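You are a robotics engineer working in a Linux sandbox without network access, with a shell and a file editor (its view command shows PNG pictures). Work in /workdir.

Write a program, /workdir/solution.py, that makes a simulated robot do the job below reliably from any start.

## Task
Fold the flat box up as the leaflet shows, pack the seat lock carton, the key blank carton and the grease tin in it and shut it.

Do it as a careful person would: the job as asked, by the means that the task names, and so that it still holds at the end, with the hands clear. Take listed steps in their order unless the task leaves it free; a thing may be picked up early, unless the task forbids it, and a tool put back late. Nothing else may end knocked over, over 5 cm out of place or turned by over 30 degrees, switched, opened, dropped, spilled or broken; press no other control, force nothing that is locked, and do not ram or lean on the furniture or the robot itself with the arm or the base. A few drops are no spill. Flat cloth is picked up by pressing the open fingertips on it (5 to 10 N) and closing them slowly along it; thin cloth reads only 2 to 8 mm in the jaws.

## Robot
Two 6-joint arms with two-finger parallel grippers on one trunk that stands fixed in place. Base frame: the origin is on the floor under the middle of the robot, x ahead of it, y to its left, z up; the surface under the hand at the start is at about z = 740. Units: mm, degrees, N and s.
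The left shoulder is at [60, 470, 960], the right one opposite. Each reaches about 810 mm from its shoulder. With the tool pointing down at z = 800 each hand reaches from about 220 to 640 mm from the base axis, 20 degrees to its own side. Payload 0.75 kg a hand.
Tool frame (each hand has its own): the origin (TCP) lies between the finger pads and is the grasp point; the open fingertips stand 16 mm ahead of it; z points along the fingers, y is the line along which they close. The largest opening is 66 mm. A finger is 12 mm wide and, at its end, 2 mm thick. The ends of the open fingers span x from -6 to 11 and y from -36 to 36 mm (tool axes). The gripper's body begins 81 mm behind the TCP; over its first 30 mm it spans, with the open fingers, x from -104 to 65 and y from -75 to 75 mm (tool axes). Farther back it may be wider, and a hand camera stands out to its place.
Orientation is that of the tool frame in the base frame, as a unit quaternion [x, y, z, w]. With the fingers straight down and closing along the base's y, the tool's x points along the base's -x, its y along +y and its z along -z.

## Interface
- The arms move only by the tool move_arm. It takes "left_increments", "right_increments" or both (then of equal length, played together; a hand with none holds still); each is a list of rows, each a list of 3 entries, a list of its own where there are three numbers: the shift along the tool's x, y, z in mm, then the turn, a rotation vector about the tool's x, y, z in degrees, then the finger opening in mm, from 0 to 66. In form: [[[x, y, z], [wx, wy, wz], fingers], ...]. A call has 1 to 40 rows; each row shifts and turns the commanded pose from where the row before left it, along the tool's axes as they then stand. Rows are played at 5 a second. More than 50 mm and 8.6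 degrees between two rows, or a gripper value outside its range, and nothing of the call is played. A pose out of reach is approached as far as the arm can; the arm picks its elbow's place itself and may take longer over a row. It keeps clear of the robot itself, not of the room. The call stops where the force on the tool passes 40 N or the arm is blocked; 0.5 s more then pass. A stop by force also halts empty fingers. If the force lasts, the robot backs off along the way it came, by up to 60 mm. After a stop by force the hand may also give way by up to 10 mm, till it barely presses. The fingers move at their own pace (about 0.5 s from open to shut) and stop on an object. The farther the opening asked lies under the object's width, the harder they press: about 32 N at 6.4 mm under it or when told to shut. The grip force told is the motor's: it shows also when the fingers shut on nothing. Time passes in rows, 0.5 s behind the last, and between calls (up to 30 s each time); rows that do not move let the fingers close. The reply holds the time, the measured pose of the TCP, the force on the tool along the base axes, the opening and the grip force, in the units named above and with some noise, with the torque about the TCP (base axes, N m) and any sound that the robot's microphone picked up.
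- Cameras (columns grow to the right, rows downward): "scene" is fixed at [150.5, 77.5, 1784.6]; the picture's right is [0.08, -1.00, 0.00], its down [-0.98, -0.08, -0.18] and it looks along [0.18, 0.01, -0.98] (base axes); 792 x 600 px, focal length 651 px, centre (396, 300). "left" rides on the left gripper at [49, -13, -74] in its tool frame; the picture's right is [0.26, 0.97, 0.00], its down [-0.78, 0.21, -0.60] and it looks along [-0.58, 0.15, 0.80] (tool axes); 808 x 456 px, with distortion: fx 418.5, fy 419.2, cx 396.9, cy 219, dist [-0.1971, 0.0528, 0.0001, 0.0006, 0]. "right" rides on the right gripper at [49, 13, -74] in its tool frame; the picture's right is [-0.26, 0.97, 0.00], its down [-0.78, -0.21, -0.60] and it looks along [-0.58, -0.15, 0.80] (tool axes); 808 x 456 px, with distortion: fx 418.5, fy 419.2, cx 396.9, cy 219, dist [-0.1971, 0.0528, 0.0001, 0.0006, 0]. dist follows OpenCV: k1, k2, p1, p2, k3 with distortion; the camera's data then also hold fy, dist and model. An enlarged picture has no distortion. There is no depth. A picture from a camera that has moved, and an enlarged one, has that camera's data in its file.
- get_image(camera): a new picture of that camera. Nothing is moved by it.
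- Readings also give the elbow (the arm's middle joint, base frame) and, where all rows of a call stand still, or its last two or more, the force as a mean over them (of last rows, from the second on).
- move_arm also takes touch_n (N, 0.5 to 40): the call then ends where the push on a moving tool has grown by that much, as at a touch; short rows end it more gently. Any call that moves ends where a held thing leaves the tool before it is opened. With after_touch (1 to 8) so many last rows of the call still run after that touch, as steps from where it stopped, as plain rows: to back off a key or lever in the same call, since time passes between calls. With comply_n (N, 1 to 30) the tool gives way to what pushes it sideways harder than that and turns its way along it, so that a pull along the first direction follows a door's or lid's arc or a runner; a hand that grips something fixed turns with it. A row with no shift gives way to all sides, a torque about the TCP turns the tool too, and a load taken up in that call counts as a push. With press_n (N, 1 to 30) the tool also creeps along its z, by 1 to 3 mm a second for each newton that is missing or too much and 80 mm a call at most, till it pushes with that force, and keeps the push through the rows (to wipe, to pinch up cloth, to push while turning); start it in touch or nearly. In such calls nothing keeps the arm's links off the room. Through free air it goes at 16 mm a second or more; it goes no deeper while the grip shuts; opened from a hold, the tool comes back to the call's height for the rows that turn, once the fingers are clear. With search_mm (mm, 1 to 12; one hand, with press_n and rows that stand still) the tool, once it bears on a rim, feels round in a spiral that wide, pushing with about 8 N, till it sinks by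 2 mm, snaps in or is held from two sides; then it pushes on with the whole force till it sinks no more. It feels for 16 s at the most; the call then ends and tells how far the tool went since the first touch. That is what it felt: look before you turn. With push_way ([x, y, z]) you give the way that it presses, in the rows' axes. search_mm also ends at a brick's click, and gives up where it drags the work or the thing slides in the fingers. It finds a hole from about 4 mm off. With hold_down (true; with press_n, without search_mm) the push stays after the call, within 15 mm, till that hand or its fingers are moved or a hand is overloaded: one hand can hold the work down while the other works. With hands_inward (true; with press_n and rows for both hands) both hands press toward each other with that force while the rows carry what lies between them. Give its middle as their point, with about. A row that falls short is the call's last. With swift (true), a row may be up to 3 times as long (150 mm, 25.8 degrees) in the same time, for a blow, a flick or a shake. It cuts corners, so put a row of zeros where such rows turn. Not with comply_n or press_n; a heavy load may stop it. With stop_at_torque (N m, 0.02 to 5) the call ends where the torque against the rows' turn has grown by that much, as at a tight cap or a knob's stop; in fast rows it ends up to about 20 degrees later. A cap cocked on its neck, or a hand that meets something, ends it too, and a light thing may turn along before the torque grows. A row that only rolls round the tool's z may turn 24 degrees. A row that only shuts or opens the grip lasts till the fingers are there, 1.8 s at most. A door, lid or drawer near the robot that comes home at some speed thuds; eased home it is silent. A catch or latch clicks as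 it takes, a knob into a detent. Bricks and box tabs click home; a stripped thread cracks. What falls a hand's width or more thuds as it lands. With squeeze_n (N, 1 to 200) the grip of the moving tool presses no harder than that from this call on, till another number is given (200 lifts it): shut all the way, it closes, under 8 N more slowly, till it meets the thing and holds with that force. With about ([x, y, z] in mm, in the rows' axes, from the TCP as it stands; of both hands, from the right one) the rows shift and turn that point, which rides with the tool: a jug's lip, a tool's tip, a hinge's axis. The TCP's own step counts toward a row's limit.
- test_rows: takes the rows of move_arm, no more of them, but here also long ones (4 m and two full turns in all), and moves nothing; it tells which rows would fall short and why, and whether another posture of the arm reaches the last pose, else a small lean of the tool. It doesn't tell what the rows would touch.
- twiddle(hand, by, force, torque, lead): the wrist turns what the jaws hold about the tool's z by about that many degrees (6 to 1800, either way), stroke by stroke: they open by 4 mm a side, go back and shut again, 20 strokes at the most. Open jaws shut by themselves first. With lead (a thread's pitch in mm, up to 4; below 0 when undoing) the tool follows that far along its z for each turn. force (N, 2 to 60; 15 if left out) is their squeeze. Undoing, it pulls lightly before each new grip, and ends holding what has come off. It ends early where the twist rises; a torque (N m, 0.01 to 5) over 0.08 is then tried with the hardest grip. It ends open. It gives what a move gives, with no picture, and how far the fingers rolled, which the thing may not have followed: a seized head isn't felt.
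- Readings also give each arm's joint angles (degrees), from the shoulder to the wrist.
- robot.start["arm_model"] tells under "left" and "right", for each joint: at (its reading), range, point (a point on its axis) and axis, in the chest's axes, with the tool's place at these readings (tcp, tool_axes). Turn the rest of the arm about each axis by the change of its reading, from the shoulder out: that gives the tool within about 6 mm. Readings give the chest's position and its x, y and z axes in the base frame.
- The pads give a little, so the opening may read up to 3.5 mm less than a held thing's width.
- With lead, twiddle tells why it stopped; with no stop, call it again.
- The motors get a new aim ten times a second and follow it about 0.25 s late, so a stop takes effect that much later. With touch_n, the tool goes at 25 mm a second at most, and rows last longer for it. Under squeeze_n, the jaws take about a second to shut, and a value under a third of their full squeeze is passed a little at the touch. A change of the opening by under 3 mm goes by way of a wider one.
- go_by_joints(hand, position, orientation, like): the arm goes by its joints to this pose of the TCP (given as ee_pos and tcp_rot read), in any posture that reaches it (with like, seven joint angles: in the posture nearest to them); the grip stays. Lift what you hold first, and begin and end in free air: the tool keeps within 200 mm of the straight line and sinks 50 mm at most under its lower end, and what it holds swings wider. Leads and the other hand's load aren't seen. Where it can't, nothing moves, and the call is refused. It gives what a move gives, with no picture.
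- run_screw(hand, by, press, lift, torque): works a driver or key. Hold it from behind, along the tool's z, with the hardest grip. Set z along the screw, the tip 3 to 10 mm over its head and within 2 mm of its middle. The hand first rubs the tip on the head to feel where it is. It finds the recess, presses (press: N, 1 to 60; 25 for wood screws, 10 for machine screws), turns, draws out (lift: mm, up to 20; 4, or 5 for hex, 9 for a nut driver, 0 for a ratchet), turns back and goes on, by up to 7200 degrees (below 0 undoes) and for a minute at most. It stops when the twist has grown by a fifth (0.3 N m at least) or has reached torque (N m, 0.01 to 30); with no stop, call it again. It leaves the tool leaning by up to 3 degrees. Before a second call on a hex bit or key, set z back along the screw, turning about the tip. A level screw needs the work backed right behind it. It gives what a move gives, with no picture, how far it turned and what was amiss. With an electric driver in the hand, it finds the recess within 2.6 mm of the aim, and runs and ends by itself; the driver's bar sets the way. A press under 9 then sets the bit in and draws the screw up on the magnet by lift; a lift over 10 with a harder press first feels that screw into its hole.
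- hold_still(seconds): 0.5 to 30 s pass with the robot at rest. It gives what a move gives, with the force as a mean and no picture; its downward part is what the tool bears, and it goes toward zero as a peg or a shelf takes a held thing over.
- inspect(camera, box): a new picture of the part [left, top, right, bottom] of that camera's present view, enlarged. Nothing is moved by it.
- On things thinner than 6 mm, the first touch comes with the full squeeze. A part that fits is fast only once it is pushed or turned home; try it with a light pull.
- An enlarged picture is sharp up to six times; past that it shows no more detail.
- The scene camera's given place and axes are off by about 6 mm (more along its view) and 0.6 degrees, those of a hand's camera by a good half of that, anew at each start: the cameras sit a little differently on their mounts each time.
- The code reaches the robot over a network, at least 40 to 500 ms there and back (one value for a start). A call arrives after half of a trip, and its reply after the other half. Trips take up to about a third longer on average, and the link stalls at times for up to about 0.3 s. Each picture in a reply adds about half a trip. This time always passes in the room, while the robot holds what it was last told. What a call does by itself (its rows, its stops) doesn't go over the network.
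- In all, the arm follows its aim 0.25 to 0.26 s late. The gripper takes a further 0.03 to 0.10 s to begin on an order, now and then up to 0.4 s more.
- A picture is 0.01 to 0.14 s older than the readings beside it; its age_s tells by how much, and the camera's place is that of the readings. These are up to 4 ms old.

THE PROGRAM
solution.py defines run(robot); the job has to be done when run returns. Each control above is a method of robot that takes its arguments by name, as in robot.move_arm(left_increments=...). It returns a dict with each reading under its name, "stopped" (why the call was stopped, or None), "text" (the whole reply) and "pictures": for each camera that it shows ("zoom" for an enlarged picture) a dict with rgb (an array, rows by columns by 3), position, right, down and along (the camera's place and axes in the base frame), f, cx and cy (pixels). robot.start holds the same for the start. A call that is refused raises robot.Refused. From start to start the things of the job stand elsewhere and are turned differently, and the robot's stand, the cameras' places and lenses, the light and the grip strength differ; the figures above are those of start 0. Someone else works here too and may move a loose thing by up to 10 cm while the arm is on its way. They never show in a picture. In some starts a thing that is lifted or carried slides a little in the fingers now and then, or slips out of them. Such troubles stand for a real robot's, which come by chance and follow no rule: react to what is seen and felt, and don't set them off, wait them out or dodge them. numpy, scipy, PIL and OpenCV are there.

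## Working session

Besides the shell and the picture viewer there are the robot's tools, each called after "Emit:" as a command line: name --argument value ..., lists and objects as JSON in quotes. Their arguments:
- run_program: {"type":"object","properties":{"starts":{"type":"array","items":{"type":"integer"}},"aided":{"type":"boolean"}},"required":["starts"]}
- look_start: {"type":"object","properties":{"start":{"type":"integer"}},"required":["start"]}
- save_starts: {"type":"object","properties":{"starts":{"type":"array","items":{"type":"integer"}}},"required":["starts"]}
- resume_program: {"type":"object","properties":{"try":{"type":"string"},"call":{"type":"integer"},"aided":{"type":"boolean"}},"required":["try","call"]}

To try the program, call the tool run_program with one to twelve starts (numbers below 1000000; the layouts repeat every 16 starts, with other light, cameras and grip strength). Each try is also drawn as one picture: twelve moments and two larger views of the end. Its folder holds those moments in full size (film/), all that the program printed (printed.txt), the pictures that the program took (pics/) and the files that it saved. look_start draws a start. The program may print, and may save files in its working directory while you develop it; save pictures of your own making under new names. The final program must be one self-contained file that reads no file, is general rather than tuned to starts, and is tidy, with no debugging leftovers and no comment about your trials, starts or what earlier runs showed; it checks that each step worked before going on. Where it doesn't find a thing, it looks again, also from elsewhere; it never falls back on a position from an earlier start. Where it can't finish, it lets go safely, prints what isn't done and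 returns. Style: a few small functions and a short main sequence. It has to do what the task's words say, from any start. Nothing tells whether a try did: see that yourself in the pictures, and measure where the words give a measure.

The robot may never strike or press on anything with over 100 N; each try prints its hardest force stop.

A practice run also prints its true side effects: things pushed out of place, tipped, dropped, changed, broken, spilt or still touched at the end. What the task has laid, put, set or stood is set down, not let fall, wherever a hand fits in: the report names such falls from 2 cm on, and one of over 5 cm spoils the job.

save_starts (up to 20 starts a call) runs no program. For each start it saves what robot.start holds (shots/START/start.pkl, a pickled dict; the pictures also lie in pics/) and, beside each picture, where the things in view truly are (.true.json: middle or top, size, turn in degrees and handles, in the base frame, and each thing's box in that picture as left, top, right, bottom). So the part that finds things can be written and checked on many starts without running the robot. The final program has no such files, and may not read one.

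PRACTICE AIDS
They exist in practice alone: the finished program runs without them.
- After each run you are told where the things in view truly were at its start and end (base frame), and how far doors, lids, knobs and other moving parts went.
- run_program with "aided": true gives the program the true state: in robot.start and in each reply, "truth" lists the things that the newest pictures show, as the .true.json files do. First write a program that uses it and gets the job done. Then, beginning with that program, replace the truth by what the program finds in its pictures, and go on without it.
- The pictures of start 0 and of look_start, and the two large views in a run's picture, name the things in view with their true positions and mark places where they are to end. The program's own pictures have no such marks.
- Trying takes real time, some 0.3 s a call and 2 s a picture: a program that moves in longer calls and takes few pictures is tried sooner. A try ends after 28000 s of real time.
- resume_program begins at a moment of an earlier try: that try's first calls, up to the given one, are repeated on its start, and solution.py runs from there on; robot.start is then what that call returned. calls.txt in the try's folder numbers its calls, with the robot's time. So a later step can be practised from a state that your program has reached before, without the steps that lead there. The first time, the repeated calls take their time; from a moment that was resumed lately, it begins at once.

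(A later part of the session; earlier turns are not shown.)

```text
BRIEF 709 cpu66 1162.5 key  slide FS=-1/69 NS=-1/72 FBE=87/89 NBE=87/89 FFE=-1/71 NFE=73/74 top=54/54+1 drag front=48/45x2 clicks2:90+89 FBE=92/96 NBE=92/92 drag FW=91/91 NW=91/91 flap=50/50 drag back=23/24 SETBACK@464 SETBACK@482 SETBACK@486 seat SETBACK@508 seat SETBACK@546 SETBACK@550 SETBACK@563 SETBACK@581 drag SETBACK@615 SETBACK@633 drag SETBACK@667 SETBACK@685 SETBACK@705 SETBACK@707 | (402,11,0.9) err(0.6,-2.3,0.2) front89 top94/90 inner85/90 back22 flap50 FBE92/96 FW91 NFE90 NBE92 NW91/103

start 221: the program ran to its end; ended at 796 s after 511 calls; force stops 0; side effects: spares lock was dropped, not set down; seat lock carton was let fall 7 cm into its place; picture: runs/089_start221/film.png
truly, at the start (base frame, mm): flat box middle [487.0, -47.0, 741.0], turned 11.0 degrees; seat lock carton middle [595.0, -293.0, 751.0], turned -62.0 degrees; key blank carton middle [479.0, -296.0, 749.0], turned -114.0 degrees; grease tin middle [583.0, 252.0, 750.0], turned 55.0 degrees; flat box left front ear middle [402.0, -160.0, 741.0], turned to -0.0 degrees (shut 90.0, open 0.0); flat box left back ear middle [366.0, 24.0, 741.0], turned to 0.0 degrees (shut 90.0, open 0.0); flat box left lid wing middle [359.0, 115.0, 741.0], turned to 0.0 degrees (shut 90.0, open 0.0); flat box left side middle [384.0, -67.0, 741.0], turned to -0.0 degrees (shut 90.0, open 0.0); flat box front wall middle [504.0, -138.0, 741.0], turned to -0.0 degrees (shut 90.0, open 0.0); flat box lid middle [453.0, 130.0, 741.0], turned to -0.0 degrees (shut 90.0, open 0.0); flat box back wall middle [469.0, 44.0, 741.0], turned to -0.0 degrees (shut 90.0, open 0.0); flat box wall top middle [510.0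, -164.0, 741.0], turned to -0.0 degrees (shut 90.0, open 0.0); flat box inner wall middle [515.0, -190.0, 741.0], turned to 0.0 degrees (shut 90.0, open 0.0); flat box lid flap middle [437.0, 212.0, 741.0], turned to 0.0 degrees (shut 90.0, open 0.0); flat box right lid wing middle [545.0, 151.0, 741.0], turned to 0.0 degrees (shut 90.0, open 0.0); flat box right back ear middle [572.0, 64.0, 741.0], turned to 0.0 degrees (shut 90.0, open 0.0)
truly, at the end (base frame, mm): flat box middle [390.0, -6.0, 741.0], turned -1.0 degrees; seat lock carton middle [363.0, -39.0, 754.0], turned -5.0 degrees; flat box inside top [390.0, -4.0, 743.0], turned -1.0 degrees; key blank carton middle [442.0, -368.0, 749.0], turned 180.0 degrees; grease tin middle [583.0, 252.0, 750.0], turned 55.0 degrees; flat box left side middle [308.0, -4.0, 765.0], turned to 89.5 degrees (shut 90.0, open 0.0); flat box left front ear middle [337.0, -71.0, 765.0], turned to 89.6 degrees (shut 90.0, open 0.0); flat box wall top middle [389.0, -72.0, 788.0], turned to 92.2 degrees (shut 90.0, open 0.0); flat box inner wall middle [389.0, -68.0, 765.0], turned to 87.0 degrees (shut 90.0, open 0.0); flat box front wall middle [389.0, -75.0, 765.0], turned to 89.4 degrees (shut 90.0, open 0.0); flat box left back ear middle [336.0, 60.0, 765.0], turned to 92.3 degrees (shut 90.0, open 0.0); flat box right front ear middle [442.0, -72.0, 765.0], turned to 89.6 degrees (shut 90.0, open 0.0); flat box back wall middle [391.0, 86.0, 750.0], turned to 21.6 degrees (shut 90.0, open 0.0); flat box right back ear middle [446.0, 58.0, 765.0], turned to 92.3 degrees (shut 90.0, open 0.0); flat box right side middle [472.0, -7.0, 765.0], turned to 89.4 degrees (shut 90.0, open 0.0); flat box left lid wing middle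 [316.0, 165.0, 799.0], turned to 90.7 degrees (shut 90.0, open 0.0)
truly, parts that move: flat box left front ear turns from 90 (shut) to 0 (open) degrees: -0 at the start, -8.3 to 142.7 on the way, 89.6 at the end; flat box left back ear turns from 90 (shut) to 0 (open) degrees: 0 at the start, -8.3 to 172 on the way, 92.3 at the end; flat box left lid wing turns from 90 (shut) to 0 (open) degrees: 0 at the start, 0 to 172 on the way, 90.7 at the end; flat box left side turns from 90 (shut) to 0 (open) degrees: -0 at the start, -0.1 to 139.3 on the way, 89.5 at the end; flat box front wall turns from 90 (shut) to 0 (open) degrees: -0 at the start, -0 to 97.5 on the way, 89.4 at the end; flat box lid turns from 90 (shut) to 0 (open) degrees: -0 at the start, -0.9 to 11.5 on the way, -0.5 at the end; flat box back wall turns from 90 (shut) to 0 (open) degrees: -0 at the start, -0.8 to 64 on the way, 21.6 at the end; flat box wall top turns from 90 (shut) to 0 (open) degrees: -0 at the start, -0 to 106.5 on the way, 92.2 at the end
466 DROP seat [-28 -35  14] yaw175 tilt0
468 Packing: injected
477 Packing: out of reach
480 Packing: out of reach
483 Packing: out of reach
486 Packing: out of reach
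489 Packing: out of reach
492 Packing: out of reach
495 Packing: out of reach
498 Packing: out of reach
501 Packing: out of reach
504 Packing: out of reach
507 Packing: out of reach
511 Not done (the goods do not go into the box): the seat lock carton is not packed, the key blank carton is not packed, the grease tin is not packed, the lid is not shut
BRIEF 511 cpu49 795.5 key  slide slide FS=-1/69 NS=-1/72 FBE=87/89 NBE=88/92 FFE=-1/72 NFE=73/73 top=52/53+1 front=46/47 clicks2:92+87 drag FBE=92/93 NBE=92/92 drag FW=91/91 NW=91/91 flap=51/52 drag back=22/23 SETBACK@464 SETBACK@468 SETBACK@477 SETBACK@480 SETBACK@483 SETBACK@486 SETBACK@489 SETBACK@492 SETBACK@495 SETBACK@498 SETBACK@501 SETBACK@504 SETBACK@507 SETBACK@509 | (390,-6,-0.9) err(1.0,2.0,0.6) front89 top92 inner87/90 back22 flap51 FFE90 FBE92/100 FW91 NBE92 NW91/87

start 222: the program ran to its end; ended at 951 s after 528 calls; force stops 0; side effects: spares lock was dropped, not set down; seat lock carton was let fall 12 cm into its place; picture: runs/089_start222/film.png
truly, at the start (base frame, mm): flat box middle [391.0, 48.0, 741.0], turned 150.0 degrees; seat lock carton middle [327.0, -332.0, 751.0], turned -78.0 degrees; flat box inside top [390.0, 47.0, 743.0], turned 150.0 degrees; key blank carton middle [519.0, -115.0, 749.0], turned -72.0 degrees; grease tin middle [518.0, 287.0, 750.0], turned -100.0 degrees; flat box left lid wing middle [380.0, -158.0, 741.0], turned to 0.0 degrees (shut 90.0, open 0.0); flat box lid middle [299.0, -107.0, 741.0], turned to -0.0 degrees (shut 90.0, open 0.0); flat box left back ear middle [435.0, -84.0, 741.0], turned to 0.0 degrees (shut 90.0, open 0.0); flat box lid flap middle [258.0, -179.0, 741.0], turned to 0.0 degrees (shut 90.0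, open 0.0); flat box right front ear middle [348.0, 183.0, 741.0], turned to -0.0 degrees (shut 90.0, open 0.0); flat box right side middle [300.0, 101.0, 741.0], turned to 0.0 degrees (shut 90.0, open 0.0); flat box back wall middle [344.0, -32.0, 741.0], turned to -0.0 degrees (shut 90.0, open 0.0); flat box front wall middle [437.0, 128.0, 741.0], turned to -0.0 degrees (shut 90.0, open 0.0); flat box wall top middle [451.0, 152.0, 741.0], turned to -0.0 degrees (shut 90.0, open 0.0); flat box right back ear middle [253.0, 22.0, 741.0], turned to 0.0 degrees (shut 90.0, open 0.0); flat box right lid wing middle [216.0, -62.0, 741.0], turned to 0.0 degrees (shut 90.0, open 0.0)
truly, at the end (base frame, mm): flat box middle [386.0, 6.0, 741.0], turned -179.0 degrees; seat lock carton middle [349.0, 18.0, 776.0], turned -35.0 degrees; flat box inside top [386.0, 5.0, 743.0], turned -179.0 degrees; key blank carton middle [434.0, -362.0, 749.0], turned 0.0 degrees; grease tin middle [518.0, 287.0, 750.0], turned -100.0 degrees; flat box wall top middle [385.0, 72.0, 788.0], turned to 91.3 degrees (shut 90.0, open 0.0); flat box right back ear middle [331.0, -58.0, 765.0], turned to 93.2 degrees (shut 90.0, open 0.0); flat box inner wall middle [385.0, 69.0, 765.0], turned to 87.8 degrees (shut 90.0, open 0.0); flat box right side middle [304.0, 5.0, 765.0], turned to 89.3 degrees (shut 90.0, open 0.0); flat box front wall middle [385.0, 76.0, 765.0], turned to 89.4 degrees (shut 90.0, open 0.0); flat box left back ear middle [442.0, -57.0, 765.0], turned to 93.0 degrees (shut 90.0, open 0.0); flat box left side middle [468.0, 7.0, 765.0], turned to 89.3 degrees (shut 90.0, open 0.0); flat box back wall middle [387.0, -84.0, 751.0], turned to 23.2 degrees (shut 90.0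, open 0.0); flat box left front ear middle [438.0, 73.0, 765.0], turned to 89.6 degrees (shut 90.0, open 0.0); flat box lid middle [388.0, -165.0, 785.0], turned to -0.2 degrees (shut 90.0, open 0.0); flat box right lid wing middle [311.0, -162.0, 802.0], turned to 91.4 degrees (shut 90.0, open 0.0)
truly, parts that move: flat box left lid wing turns from 90 (shut) to 0 (open) degrees: 0 at the start, 0 to 172 on the way, 91.1 at the end; flat box lid turns from 90 (shut) to 0 (open) degrees: -0 at the start, -0.4 to 9.7 on the way, -0.2 at the end; flat box left back ear turns from 90 (shut) to 0 (open) degrees: 0 at the start, -1.9 to 172 on the way, 93 at the end; flat box lid flap turns from 90 (shut) to 0 (open) degrees: 0 at the start, 0 to 107 on the way, 52.2 at the end; flat box right front ear turns from 90 (shut) to 0 (open) degrees: -0 at the start, -5.5 to 143.7 on the way, 89.6 at the end; flat box right side turns from 90 (shut) to 0 (open) degrees: 0 at the start, 0 to 137.8 on the way, 89.3 at the end; flat box back wall turns from 90 (shut) to 0 (open) degrees: -0 at the start, -0.7 to 65.4 on the way, 23.2 at the end; flat box front wall turns from 90 (shut) to 0 (open) degrees: -0 at the start, -0 to 98.8 on the way, 89.4 at the end
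483 DROP seat [-44 -13  36] yaw145 tilt30
485 Packing: injected
494 Packing: out of reach
497 Packing: out of reach
500 Packing: out of reach
503 Packing: out of reach
506 Packing: out of reach
509 Packing: out of reach
512 Packing: out of reach
515 Packing: out of reach
518 Packing: out of reach
521 Packing: out of reach
524 Packing: out of reach
528 Not done (the goods do not go into the box): the seat lock carton is not packed, the key blank carton is not packed, the grease tin is not packed, the lid is not shut
BRIEF 528 cpu51 950.9 seat key  slide FS=-1/70 drag NS=-1/72 FBE=87/90 NBE=88/88 FFE=-1/74 NFE=74/74 top=56/56+1 front=48/47 clicks2:91+88 drag FBE=93/94 NBE=93/94 drag FW=91/92 slip NW=92/91 flap=53/53 drag back=24/24 SETBACK@483 SETBACK@485 SETBACK@494 SETBACK@497 SETBACK@500 SETBACK@503 SETBACK@506 SETBACK@509 SETBACK@512 SETBACK@515 SETBACK@518 SETBACK@521 SETBACK@524 SETBACK@526 | (386,6,0.8) err(5.7,-1.0,-0.5) front89 top91 inner88 back23 flap52 FBE93/100 FW91 NS89 NBE93 NW91/105

start 223: the program ran to its end; ended at 1414 s after 695 calls; force stops 0; side effects: spares tin was dropped, not set down; spares keys was dropped, not set down; key blank carton was let fall 6 cm into its place; grease tin was let fall 11 cm into its place; picture: runs/089_start223/film.png
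truly, at the start (base frame, mm): flat box middle [404.0, 43.0, 741.0], turned 9.0 degrees; seat lock carton middle [365.0, -289.0, 751.0], turned -85.0 degrees; flat box inside top [404.0, 44.0, 743.0], turned 9.0 degrees; key blank carton middle [642.0, -293.0, 749.0], turned 166.0 degrees; grease tin middle [339.0, 400.0, 750.0], turned 98.0 degrees; flat box inner wall middle [426.0, -102.0, 741.0], turned to 0.0 degrees (shut 90.0, open 0.0); flat box wall top middle [422.0, -76.0, 741.0], turned to -0.0 degrees (shut 90.0, open 0.0); flat box front wall middle [418.0, -49.0, 741.0], turned to -0.0 degrees (shut 90.0, open 0.0); flat box left back ear middle [287.0, 118.0, 741.0], turned to 0.0 degrees (shut 90.0, open 0.0); flat box left front ear middle [315.0, -67.0, 741.0], turned to -0.0 degrees (shut 90.0, open 0.0); flat box back wall middle [391.0, 135.0, 741.0], turned to -0.0 degrees (shut 90.0, open 0.0); flat box left side middle [300.0, 27.0, 741.0], turned to 0.0 degrees (shut 90.0, open 0.0); flat box right front ear middle [523.0, -35.0, 741.0], turned to -0.0 degrees (shut 90.0, open 0.0); flat box left lid wing middle [283.0, 210.0, 741.0], turned to 0.0 degrees (shut 90.0, open 0.0); flat box lid middle [377.0, 221.0, 741.0], turned to -0.0 degrees (shut 90.0, open 0.0); flat box right back ear middle [494.0, 150.0, 741.0], turned to 0.0 degrees (shut 90.0, open 0.0)
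truly, at the end (base frame, mm): flat box middle [387.0, -8.0, 741.0], turned 0.0 degrees; seat lock carton middle [387.0, 31.0, 754.0], turned 4.0 degrees; flat box inside top [387.0, -7.0, 743.0], turned 0.0 degrees; key blank carton middle [425.0, -26.0, 752.0], turned -180.0 degrees; grease tin middle [420.0, -12.0, 771.0], turned 33.0 degrees; flat box left back ear middle [331.0, 55.0, 765.0], turned to 93.9 degrees (shut 90.0, open 0.0); flat box wall top middle [387.0, -74.0, 789.0], turned to 90.2 degrees (shut 90.0, open 0.0); flat box left side middle [305.0, -9.0, 765.0], turned to 90.0 degrees (shut 90.0, open 0.0); flat box right back ear middle [441.0, 57.0, 765.0], turned to 92.0 degrees (shut 90.0, open 0.0); flat box back wall middle [386.0, 83.0, 751.0], turned to 23.3 degrees (shut 90.0, open 0.0); flat box inner wall middle [387.0, -70.0, 765.0], turned to 88.9 degrees (shut 90.0, open 0.0); flat box left front ear middle [335.0, -75.0, 765.0], turned to 89.6 degrees (shut 90.0, open 0.0); flat box front wall middle [387.0, -78.0, 765.0], turned to 89.4 degrees (shut 90.0, open 0.0); flat box right side middle [468.0, -8.0, 765.0], turned to 89.2 degrees (shut 90.0, open 0.0); flat box left lid wing middle [309.0, 158.0, 802.0], turned to 92.3 degrees (shut 90.0, open 0.0); flat box lid middle [385.0, 163.0, 785.0], turned to -0.4 degrees (shut 90.0, open 0.0)
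truly, parts that move: flat box inner wall turns from 90 (shut) to 0 (open) degrees: 0 at the start, -3.6 to 108.3 on the way, 88.9 at the end; flat box wall top turns from 90 (shut) to 0 (open) degrees: -0 at the start, -0 to 108.1 on the way, 90.2 at the end; flat box front wall turns from 90 (shut) to 0 (open) degrees: -0 at the start, -0 to 92.8 on the way, 89.4 at the end; flat box left back ear turns from 90 (shut) to 0 (open) degrees: 0 at the start, -8.2 to 172 on the way, 93.9 at the end; flat box left front ear turns from 90 (shut) to 0 (open) degrees: -0 at the start, -8.2 to 141 on the way, 89.6 at the end; flat box back wall turns from 90 (shut) to 0 (open) degrees: -0 at the start, -0.6 to 66.3 on the way, 23.3 at the end; flat box left side turns from 90 (shut) to 0 (open) degrees: 0 at the start, -0.1 to 139.3 on the way, 90 at the end; flat box right front ear turns from 90 (shut) to 0 (open) degrees: -0 at the start, -0.6 to 141.7 on the way, 89.6 at the end
436 DROP seat [  -9 -114   21] yaw173 tilt90
438 Packing: injected
475 Packing: the seat lock carton stood on edge and had to be laid flat
515 DROP key  [  1 -19  12] yaw22 tilt0
517 Packing: injected
555 DROP grea [28 -5 31] yaw33 tilt0
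557 Packing: injected
576 Packing: the grease tin is gone
600 Packing: no arm can take the grease tin there
625 Packing: the grease tin is gone
647 Packing: the grease tin is gone
669 Packing: the grease tin is gone
693 Packing: the grease tin is gone
695 Not done (the goods do not go into the box): the grease tin is not packed, the lid is not shut
BRIEF 695 cpu78 1413.6 seat slide FS=-1/70 NS=-1/73 FBE=89/90 NBE=89/86 FFE=-1/74 NFE=73/74 top=54/55+1 front=45/46 clicks2:90+89 FBE=95/106 NBE=94/93 drag FW=92/93 NW=92/92 flap=52/52 drag back=24/25 SETBACK@434 SETBACK@438 seat SETBACK@475 seat SETBACK@513 SETBACK@517 key  SETBACK@555 SETBACK@557 SETBACK@576 SETBACK@600 SETBACK@625 SETBACK@647 SETBACK@669 SETBACK@693 SETBACK@695 | (387,-8,0.3) err(5.4,0.4,0.5) front89 top90 inner89 back23 flap50 FFE90 FW92 NFE90 NBE94 NW92

start 212: the program ran to its end; ended at 1376 s after 682 calls; force stops 0; side effects: spares tin was dropped, not set down; grease tin was let fall 9 cm into its place; picture: runs/089_start212/film.png
truly, at the start (base frame, mm): flat box middle [469.0, 28.0, 741.0], turned 172.0 degrees; seat lock carton middle [511.0, -390.0, 751.0], turned 124.0 degrees; flat box inside top [469.0, 27.0, 743.0], turned 172.0 degrees; key blank carton middle [296.0, -505.0, 749.0], turned -92.0 degrees; grease tin middle [436.0, 266.0, 750.0], turned 140.0 degrees; flat box right front ear middle [378.0, 137.0, 741.0], turned to -0.0 degrees (shut 90.0, open 0.0); flat box right side middle [365.0, 43.0, 741.0], turned to -0.0 degrees (shut 90.0, open 0.0); flat box front wall middle [482.0, 120.0, 741.0], turned to -0.0 degrees (shut 90.0, open 0.0); flat box wall top middle [486.0, 147.0, 741.0], turned to -0.0 degrees (shut 90.0, open 0.0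); flat box inner wall middle [489.0, 173.0, 741.0], turned to 0.0 degrees (shut 90.0, open 0.0); flat box right back ear middle [352.0, -48.0, 741.0], turned to 0.0 degrees (shut 90.0, open 0.0); flat box back wall middle [456.0, -64.0, 741.0], turned to -0.0 degrees (shut 90.0, open 0.0); flat box left front ear middle [586.0, 108.0, 741.0], turned to -0.0 degrees (shut 90.0, open 0.0); flat box left side middle [573.0, 14.0, 741.0], turned to -0.0 degrees (shut 90.0, open 0.0); flat box left back ear middle [560.0, -78.0, 741.0], turned to 0.0 degrees (shut 90.0, open 0.0); flat box right lid wing middle [350.0, -140.0, 741.0], turned to 0.0 degrees (shut 90.0, open 0.0)
truly, at the end (base frame, mm): flat box middle [386.0, 13.0, 741.0], turned 179.0 degrees; seat lock carton middle [384.0, -26.0, 754.0], turned 179.0 degrees; flat box inside top [386.0, 11.0, 743.0], turned 179.0 degrees; key blank carton middle [422.0, 30.0, 752.0], turned 179.0 degrees; grease tin middle [342.0, 48.0, 753.0], turned 20.0 degrees; flat box wall top middle [387.0, 79.0, 789.0], turned to 90.1 degrees (shut 90.0, open 0.0); flat box right side middle [304.0, 13.0, 765.0], turned to 90.2 degrees (shut 90.0, open 0.0); flat box right front ear middle [334.0, 79.0, 765.0], turned to 89.6 degrees (shut 90.0, open 0.0); flat box right back ear middle [330.0, -51.0, 765.0], turned to 94.0 degrees (shut 90.0, open 0.0); flat box inner wall middle [387.0, 75.0, 765.0], turned to 89.0 degrees (shut 90.0, open 0.0); flat box front wall middle [387.0, 82.0, 765.0], turned to 89.4 degrees (shut 90.0, open 0.0); flat box lid flap middle [383.0, -227.0, 819.0], turned to 50.9 degrees (shut 90.0, open 0.0); flat box left front ear middle [439.0, 78.0, 765.0], turned to 89.6 degrees (shut 90.0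, open 0.0); flat box left back ear middle [441.0, -52.0, 765.0], turned to 93.4 degrees (shut 90.0, open 0.0); flat box back wall middle [385.0, -79.0, 750.0], turned to 21.0 degrees (shut 90.0, open 0.0); flat box left side middle [468.0, 12.0, 765.0], turned to 89.2 degrees (shut 90.0, open 0.0)
truly, parts that move: flat box right front ear turns from 90 (shut) to 0 (open) degrees: -0 at the start, -8.6 to 143.5 on the way, 89.6 at the end; flat box right side turns from 90 (shut) to 0 (open) degrees: -0 at the start, -0 to 139.4 on the way, 90.2 at the end; flat box front wall turns from 90 (shut) to 0 (open) degrees: -0 at the start, -0 to 97.9 on the way, 89.4 at the end; flat box wall top turns from 90 (shut) to 0 (open) degrees: -0 at the start, -0 to 107.8 on the way, 90.1 at the end; flat box inner wall turns from 90 (shut) to 0 (open) degrees: 0 at the start, 0 to 110 on the way, 89 at the end; flat box right back ear turns from 90 (shut) to 0 (open) degrees: 0 at the start, -8.6 to 172 on the way, 94 at the end; flat box back wall turns from 90 (shut) to 0 (open) degrees: -0 at the start, -0.8 to 64.9 on the way, 21 at the end; flat box left front ear turns from 90 (shut) to 0 (open) degrees: -0 at the start, -1.4 to 141.3 on the way, 89.6 at the end
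454 DROP seat [ 36 -26  14] yaw4 tilt0
456 Packing: injected
489 Packing: stopped in row 9 (left hand): the held thing left the tool; the commanded pose is now the measured one
545 DROP key  [-26 -32  12] yaw18 tilt180
547 Packing: injected
608 DROP grea [-48 -34  13] yaw20 tilt180
612 Packing: injected
628 Packing: the grease tin is gone
647 Packing: the grease tin is gone
666 Packing: the grease tin is gone
680 Packing: the grease tin is gone
682 Not done (the goods do not go into the box): the grease tin is not packed, the lid is not shut
BRIEF 682 cpu70 1375.5 grea slide slip FS=-1/70 NS=-1/74 FBE=88/89 NBE=89/90 FFE=-1/74 NFE=74/75 top=54/54+1 front=48/48 clicks2:90+89 drag FBE=94/95 NBE=94/95 drag FW=-1/93 NW=92/92 flap=52/53 drag back=24/24 SETBACK@454 SETBACK@456 seat SETBACK@489 drag seat SETBACK@545 SETBACK@547 key  key  SETBACK@606 SETBACK@612 SETBACK@628 SETBACK@647 SETBACK@666 SETBACK@680 SETBACK@682 | (386,13,-0.8) err(3.5,0.7,0.1) front89 top90 inner89 back21 flap51 FFE90 FW92 NS90 NBE94 NW92/107

start 213: the program ran to its end; ended at 1355 s after 714 calls; force stops 0; side effects: spares tin was dropped, not set down; spares keys was dropped, not set down; key blank carton was let fall 6 cm into its place; grease tin was let fall 11 cm into its place; picture: runs/089_start213/film.png
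truly, at the start (base frame, mm): flat box middle [475.0, 20.0, 741.0], turned -14.0 degrees; seat lock carton middle [442.0, -217.0, 751.0], turned -175.0 degrees; flat box inside top [475.0, 22.0, 743.0], turned -14.0 degrees; key blank carton middle [463.0, -324.0, 749.0], turned -7.0 degrees; grease tin middle [669.0, 398.0, 750.0], turned 157.0 degrees; flat box inner wall middle [439.0, -122.0, 741.0], turned to 0.0 degrees (shut 90.0, open 0.0); flat box wall top middle [445.0, -96.0, 741.0], turned to -0.0 degrees (shut 90.0, open 0.0); flat box front wall middle [452.0, -70.0, 741.0], turned to -0.0 degrees (shut 90.0, open 0.0); flat box left front ear middle [350.0, -46.0, 741.0], turned to -0.0 degrees (shut 90.0, open 0.0); flat box left back ear middle [395.0, 135.0, 741.0], turned to 0.0 degrees (shut 90.0, open 0.0); flat box right front ear middle [553.0, -98.0, 741.0], turned to -0.0 degrees (shut 90.0, open 0.0); flat box left lid wing middle [428.0, 221.0, 741.0], turned to 0.0 degrees (shut 90.0, open 0.0); flat box left side middle [373.0, 46.0, 741.0], turned to -0.0 degrees (shut 90.0, open 0.0); flat box back wall middle [497.0, 110.0, 741.0], turned to -0.0 degrees (shut 90.0, open 0.0); flat box lid middle [519.0, 195.0, 741.0], turned to -0.0 degrees (shut 90.0, open 0.0); flat box right side middle [577.0, -6.0, 741.0], turned to -0.0 degrees (shut 90.0, open 0.0)
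truly, at the end (base frame, mm): flat box middle [394.0, -4.0, 741.0], turned 0.0 degrees; seat lock carton middle [395.0, 37.0, 754.0], turned -179.0 degrees; flat box inside top [394.0, -2.0, 743.0], turned 0.0 degrees; key blank carton middle [424.0, -22.0, 752.0], turned 3.0 degrees; grease tin middle [434.0, -42.0, 770.0], turned 60.0 degrees; flat box wall top middle [394.0, -70.0, 789.0], turned to 90.2 degrees (shut 90.0, open 0.0); flat box inner wall middle [394.0, -66.0, 765.0], turned to 88.9 degrees (shut 90.0, open 0.0); flat box front wall middle [394.0, -73.0, 765.0], turned to 89.4 degrees (shut 90.0, open 0.0); flat box right front ear middle [446.0, -70.0, 765.0], turned to 89.6 degrees (shut 90.0, open 0.0); flat box left side middle [313.0, -3.0, 765.0], turned to 90.5 degrees (shut 90.0, open 0.0); flat box right side middle [476.0, -4.0, 765.0], turned to 89.2 degrees (shut 90.0, open 0.0); flat box left back ear middle [339.0, 61.0, 765.0], turned to 92.9 degrees (shut 90.0, open 0.0); flat box right back ear middle [450.0, 61.0, 765.0], turned to 92.2 degrees (shut 90.0, open 0.0); flat box back wall middle [394.0, 87.0, 751.0], turned to 23.4 degrees (shut 90.0, open 0.0); flat box left lid wing middle [318.0, 164.0, 803.0], turned to 91.5 degrees (shut 90.0, open 0.0); flat box lid middle [395.0, 168.0, 785.0], turned to -0.4 degrees (shut 90.0, open 0.0)
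truly, parts that move: flat box inner wall turns from 90 (shut) to 0 (open) degrees: 0 at the start, 0 to 108.7 on the way, 88.9 at the end; flat box wall top turns from 90 (shut) to 0 (open) degrees: -0 at the start, -0 to 110.3 on the way, 90.2 at the end; flat box front wall turns from 90 (shut) to 0 (open) degrees: -0 at the start, -0.1 to 98.8 on the way, 89.4 at the end; flat box left front ear turns from 90 (shut) to 0 (open) degrees: -0 at the start, -7.4 to 142.6 on the way, 89.6 at the end; flat box left back ear turns from 90 (shut) to 0 (open) degrees: 0 at the start, -7.4 to 172 on the way, 92.9 at the end; flat box right front ear turns from 90 (shut) to 0 (open) degrees: -0 at the start, -0.7 to 140.2 on the way, 89.6 at the end; flat box left lid wing turns from 90 (shut) to 0 (open) degrees: 0 at the start, -0.2 to 172 on the way, 91.5 at the end; flat box left side turns from 90 (shut) to 0 (open) degrees: -0 at the start, -0.2 to 139 on the way, 90.5 at the end
469 DROP seat [   3 -145   11] yaw1 tilt180
471 Packing: injected
508 DROP key  [ 13 -11  12] yaw159 tilt0
510 Packing: injected
550 DROP grea [ 44 -37  30] yaw60 tilt15
552 Packing: injected
579 Packing: the grease tin does not lie still
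598 Packing: the grease tin is gone
619 Packing: the grease tin is gone
640 Packing: no arm can take the grease tin there
659 Packing: the grease tin is gone
681 Packing: the grease tin is gone
712 Packing: the grease tin does not lie still
714 Not done (the goods do not go into the box): the grease tin is not packed, the lid is not shut
BRIEF 714 cpu80 1355.2 seat key  slide FS=-1/69 NS=-1/73 FBE=88/91 NBE=89/90 FFE=-1/74 NFE=73/77 top=55/55+1 front=48/45 drag clicks2:90+89 FBE=94/96 NBE=94/93 drag FW=92/92 NW=92/94 flap=51/50 drag back=24/24 SETBACK@467 SETBACK@471 seat SETBACK@506 SETBACK@510 key  SETBACK@548 SETBACK@552 SETBACK@579 SETBACK@598 SETBACK@619 SETBACK@640 SETBACK@659 SETBACK@681 SETBACK@712 SETBACK@714 | (394,-4,0.0) err(-3.9,-1.3,0.2) front89 top90 inner89 back23 flap51 FFE90 FBE92/101 FW91 NBE93 NW92/105
```

```bash
cd /workdir; cp final_087.py solution.py
sed -n '/DROP key/,$p' runs/089_start218/log.txt | cut -c1-170 | grep -v "^  look" | head -70; echo; sed -n '/DROP seat/,$p' runs/089_start221/log.txt | cut -c1-260 | head -16;  sed -n '/DROP seat/,$p' runs/089_start222/log.txt | cut -c1-260 | head -12
```

```text
(no output)
```

View /workdir/runs/089_start218/film.png

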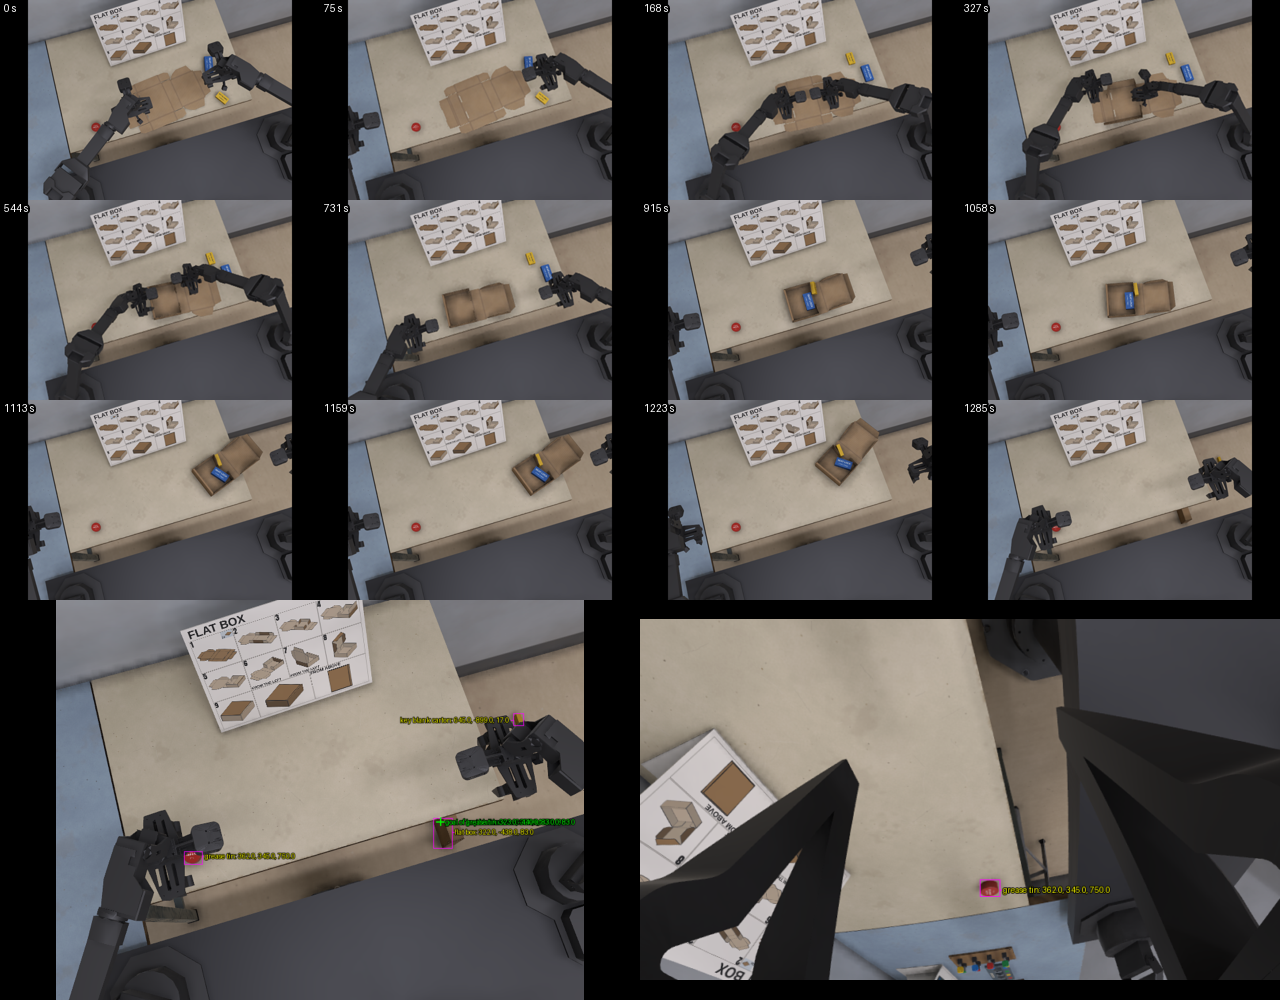

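```bash
cd /workdir; sed -n '/injected/,$p' runs/089_start218/log.txt | cut -c1-150 | grep -v "^  look\|bring" | head -24; echo; sed -n '/injected/,$p' runs/089_start221/log.txt | cut -c1-260 | head -14;  sed -n '/injected/,$p' runs/089_start222/log.txt | cut -c1-260 | head -10; sed -n 466,484p runs/089_start221/calls.txt | tr '\n' ';'; sed -n 8,108p src/b_vision.py
```

```text
PRINT 504 Packing: injected
  transfer 512 key blank carton [450.4 -77.7 739.9] 167 -> [array([431.1,  21.7, 742.8])]
  transfer 517 key blank carton [449.8 -76.8 740.1] 172 -> [array([ 524., -316.,  740.]), array([ 524., -316.,  740.]), array([ 468., -360.,  740.]), 
PRINT 529 Packing: the key blank carton does not lie still
  transfer 540 key blank carton [450.1 -76.9 739.9] 166 -> [array([431.1,  21.7, 742.8])]
  transfer 547 key blank carton [449.7 -76.8 740.1] 170 -> [array([524., 252., 740.]), array([524., 252., 740.]), array([556., 252., 740.]), array([55
PRINT 554 Packing: missed the key blank carton
  transfer 570 key blank carton [442.3 -73.3 740. ] 171 -> [array([ 528., -308.,  740.]), array([ 436., -360.,  740.]), array([ 524., -328.,  740.]), 
  transfer 575 key blank carton [440.1 -80.6 740.3] 168 -> [array([ 528., -308.,  740.]), array([ 528., -308.,  740.]), array([ 464., -360.,  740.]), 
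PRINT 585 Packing: missed the key blank carton
  room 587
  transfer 590 key blank carton [438.9 -93.2 739.9] 170 -> [array([ 528., -308.,  740.]), array([ 436., -360.,  740.]), array([ 524., -328.,  740.]), 
  transfer 595 key blank carton [435.1 -83.2 744.7] 171 -> [array([ 528., -308.,  740.]), array([ 528., -308.,  740.]), array([ 464., -360.,  740.]), 
PRINT 607 Putting the key blank carton aside: the key blank carton stood on edge and had to be laid flat
  transfer 621 key blank carton [ 529.1 -353.9  740. ] 180 -> [array([ 608., -228.,  740.]), array([ 616., -240.,  740.]), array([ 616., -224.,  740.]
  transfer 626 key blank carton [ 523.4 -338.9  742.6] 5 -> [array([ 608., -228.,  740.]), array([ 608., -228.,  740.]), array([ 616., -236.,  740.]),
PRINT 633 Putting the key blank carton aside: missed the key blank carton
  transfer 644 key blank carton [ 528.4 -355.6  740. ] 177 -> [array([ 612., -236.,  740.]), array([ 620., -256.,  740.]), array([ 612., -208.,  740.]
  transfer 649 key blank carton [ 523.4 -340.9  741.3] 5 -> [array([ 612., -236.,  740.]), array([ 612., -236.,  740.]), array([ 620., -256.,  740.]),
PRINT 661 Putting the key blank carton aside: the key blank carton stood on edge and had to be laid flat
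  transfer 687 key blank carton [ 621.2 -272.7  740.5] 161 -> [array([ 392., -404.,  740.]), array([608.,  28., 740.]), array([552., 252., 740.]), arr
  transfer 692 key blank carton [ 603.1 -264.   741.5] 6 -> [array([ 392., -404.,  740.]), array([ 392., -404.,  740.]), array([532., 252., 740.]), ar
PRINT 704 Putting the key blank carton aside: the key blank carton stood on edge and had to be laid flat
  NOTE 706 heard: thud

PRINT 468 Packing: injected
  bring 468
  look 473  (390,-6,-0.9) err(1.0,2.0,0.6) front89 top92 inner87/90 back22 flap51 FFE90 FBE92/100 FW91 NBE92 NW91/87
  transfer 473 seat lock carton [362.6 -31.7 740.3] 178 -> [array([391.2,  33.3, 742.8])]
  NOTE 477 right hand out of reach, approached as far as the arm can: row 12 (row 12: the arm would meet the other arm; short by 6.0 mm and 2.0 degrees)
PRINT 477 Packing: out of reach
  NOTE 479 left hand out of reach, approached as far as the arm can: row 1 (row 1: the arm would meet the other arm; short by 30.0 mm and 1.0 degrees)
  bring 479
  NOTE 480 left hand out of reach, approached as far as the arm can: row 1 (row 1: the arm would meet the other arm; short by 35.0 mm and 1.0 degrees)
PRINT 480 Packing: out of reach
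  NOTE 482 left hand out of reach, approached as far as the arm can: row 1 (row 1: the arm would meet the other arm; short by 31.0 mm and 1.0 degrees)
  bring 482
  NOTE 483 left hand out of reach, approached as far as the arm can: row 1 (row 1: the arm would meet the other arm; short by 35.0 mm and 1.0 degrees)
PRINT 483 Packing: out of reach
PRINT 485 Packing: injected
  bring 485
  look 490  (386,6,0.8) err(5.7,-1.0,-0.5) front89 top91 inner88 back23 flap52 FBE93/100 FW91 NS89 NBE93 NW91/105
  transfer 490 seat lock carton [354.6  17.6 739.6] 144 -> [array([391.8, -32. , 742.8])]
  NOTE 494 left hand out of reach, approached as far as the arm can: row 17 (row 17: the arm would meet the other arm; short by 10.0 mm and 4.0 degrees)
PRINT 494 Packing: out of reach
  NOTE 496 right hand out of reach, approached as far as the arm can: row 1 (row 1: the arm would meet the other arm; short by 32.0 mm and 1.0 degrees)
  bring 496
  NOTE 497 right hand out of reach, approached as far as the arm can: row 1 (row 1: the arm would meet the other arm; short by 32.0 mm and 1.0 degrees)
PRINT 497 Packing: out of reach
466 749.8 s move_arm;467 754.6 s move_arm;468 754.6 s get_image;469 754.8 s get_image;470 757.6 s move_arm;471 757.7 s inspect;472 757.8 s get_image;473 757.9 s get_image;474 762.3 s move_arm;475 764.1 s move_arm;476 764.1 s get_image;477 767.5 s move_arm;478 768.5 s move_arm;479 769.2 s move_arm;480 770.0 s move_arm;481 770.9 s move_arm;482 771.7 s move_arm;483 772.4 s move_arm;484 773.4 s move_arm;SIDES = {"far": 1, "near": -1}


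class Panel(NamedTuple):
    parent: str
    pivot: tuple
    axis: np.ndarray
    outline: list


def both_halves(half):
    return half + [(-x, y) for x, y in reversed(half)]


def one_half(points, sign):
    return [(sign * x, y) for x, y in points][::sign]


PANELS = {
    "base": Panel(None, (0, 0), X, both_halves([(81.5, -69.1), (81.5, 69.2)])),
    "front": Panel("base", (0, -69.1), -X, both_halves([(83.2, -116), (83.2, -69.1)])),
    "top": Panel("front", (0, -116), -X, both_halves([(79, -122.9), (79, -116)])),
    "inner": Panel("top", (0, -122.9), -X,
                   both_halves([(26, -167), (28, -170.3), (60, -170.3), (62, -167), (76, -167), (79, -122.9)])),
    "back": Panel("base", (0, 69.2), X, both_halves([(81.5, 69.2), (81.5, 116.2)])),
    "lid": Panel("back", (0, 116.2), X, both_halves([(77.8, 116.2), (77.8, 244)])),
    "flap": Panel("lid", (0, 244), X, both_halves([(72, 244), (60.6, 282.6)])),
}
for _name, _sign in SIDES.items():
    PANELS[_name + " side"] = Panel("base", (81.5 * _sign, 0), -_sign * Y, one_half(
        [(81.5, -66.3), (128.5, -66.3), (128.5, 66.3), (81.5, 66.3)], _sign))
    PANELS[_name + " front ear"] = Panel(_name + " side", (0, -65.7), -X, one_half(
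        [(84.6, -125), (117, -125), (126.8, -105.5), (126.8, -65.7), (84.6, -65.7)], _sign))
    PANELS[_name + " back ear"] = Panel(_name + " side", (0, 65.7), X, one_half(
        [(84.6, 65.7), (126.8, 65.7), (126.8, 100.6), (117, 120.2), (84.6, 120.2)], _sign))
    PANELS[_name + " wing"] = Panel("lid", (76.9 * _sign, 0), -_sign * Y, one_half(
        [(76.9, 122.8), (84, 123.7), (92.4, 128.8), (101, 137.6), (108.5, 149.5), (116, 165), (116, 222.3),
         (76.9, 237)], _sign))


def rim_samples():
    """Points along all panels' rims: their panel, place, outward normal and whether the card is cut there."""
    samples = []
    for index, (name, panel) in enumerate(PANELS.items()):
        hinged = [other for other in PANELS.values() if other.parent and (other is panel or other.parent == name)]
        corners = np.c_[panel.outline, np.zeros(len(panel.outline))]
        for start, end in zip(corners, np.roll(corners, -1, 0)):
            length, along = np.linalg.norm(end - start), unit(end - start)
            for distance in np.linspace(2, length - 2, int(length / 5) + 1) if length > 5 else ():
                point = start + distance * along
                cut = all(np.linalg.norm(np.cross(point - (*other.pivot, 0), other.axis)) > 1.5 for other in hinged)
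                samples.append((index, point, np.cross(along, Z), cut))
    return [np.array(column) for column in zip(*samples)]


RIM_PANEL, RIM_POINT, RIM_NORMAL, RIM_CUT = rim_samples()


class Box:
    """Where the box lies (x, y, yaw), on which side its lid is, and how far each panel is folded."""

    def __init__(self, lid, state):
        self.lid, self.state = lid, state
        self.origin = np.array([self["x"], self["y"], TABLE])
        self.axes = turn(self["yaw"] * Z) @ np.diag([1.0, lid, 1.0])
        frames = {None: (self.axes, self.origin)}
        for name, panel in PANELS.items():
            axes, shift = frames[panel.parent]
            fold, pivot = turn(self[name] * panel.axis), np.array([*panel.pivot, CARD / 2])
            frames[name] = axes @ fold, shift + axes @ (pivot - fold @ pivot)
        self.turns, self.shifts = (np.array(column) for column in zip(*list(frames.values())[1:]))

    def __getitem__(self, name):
        return self.state.get(name, 0.0)

    def changed(self, changes):
        return Box(self.lid, {**self.state, **changes})

    def world(self, way):
        """A way given in box axes, in the base frame."""
        return Way(self.origin + self.axes @ way.place, self.axes @ way.axes @ np.diag([1, self.lid, 1]),
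                   way.width, self.axes @ way.force, self.origin + self.axes @ way.point)

    def plan(self, points):
        """The x and y of some points in box axes."""
        return (points - self.origin) @ self.axes[:, :2]

    def holds(self, point):
        return (abs(self.plan(point)) < (81, 69)).all()

    def rim(self, level=CARD / 2, chosen=slice(None)):
        """The rim samples at a level within the card: places, outward normals and their panels' normals."""
        turns = self.turns[RIM_PANEL[chosen]]
        faces = turns[:, :, 2]
        places = np.einsum("nij,nj->ni", turns, RIM_POINT[chosen]) + self.shifts[RIM_PANEL[chosen]]
        return places + np.reshape(level, (-1, 1)) * faces, np.einsum("nij,nj->ni", turns, RIM_NORMAL[chosen]), faces

    def slabs(self):
        """The corners of each panel."""
        return [np.array([(*corner, level) for corner in panel.outline for level in (0, CARD)]) @ axes.T + shift
                for panel, axes, shift in zip(PANELS.values(), self.turns, self.shifts)]
```

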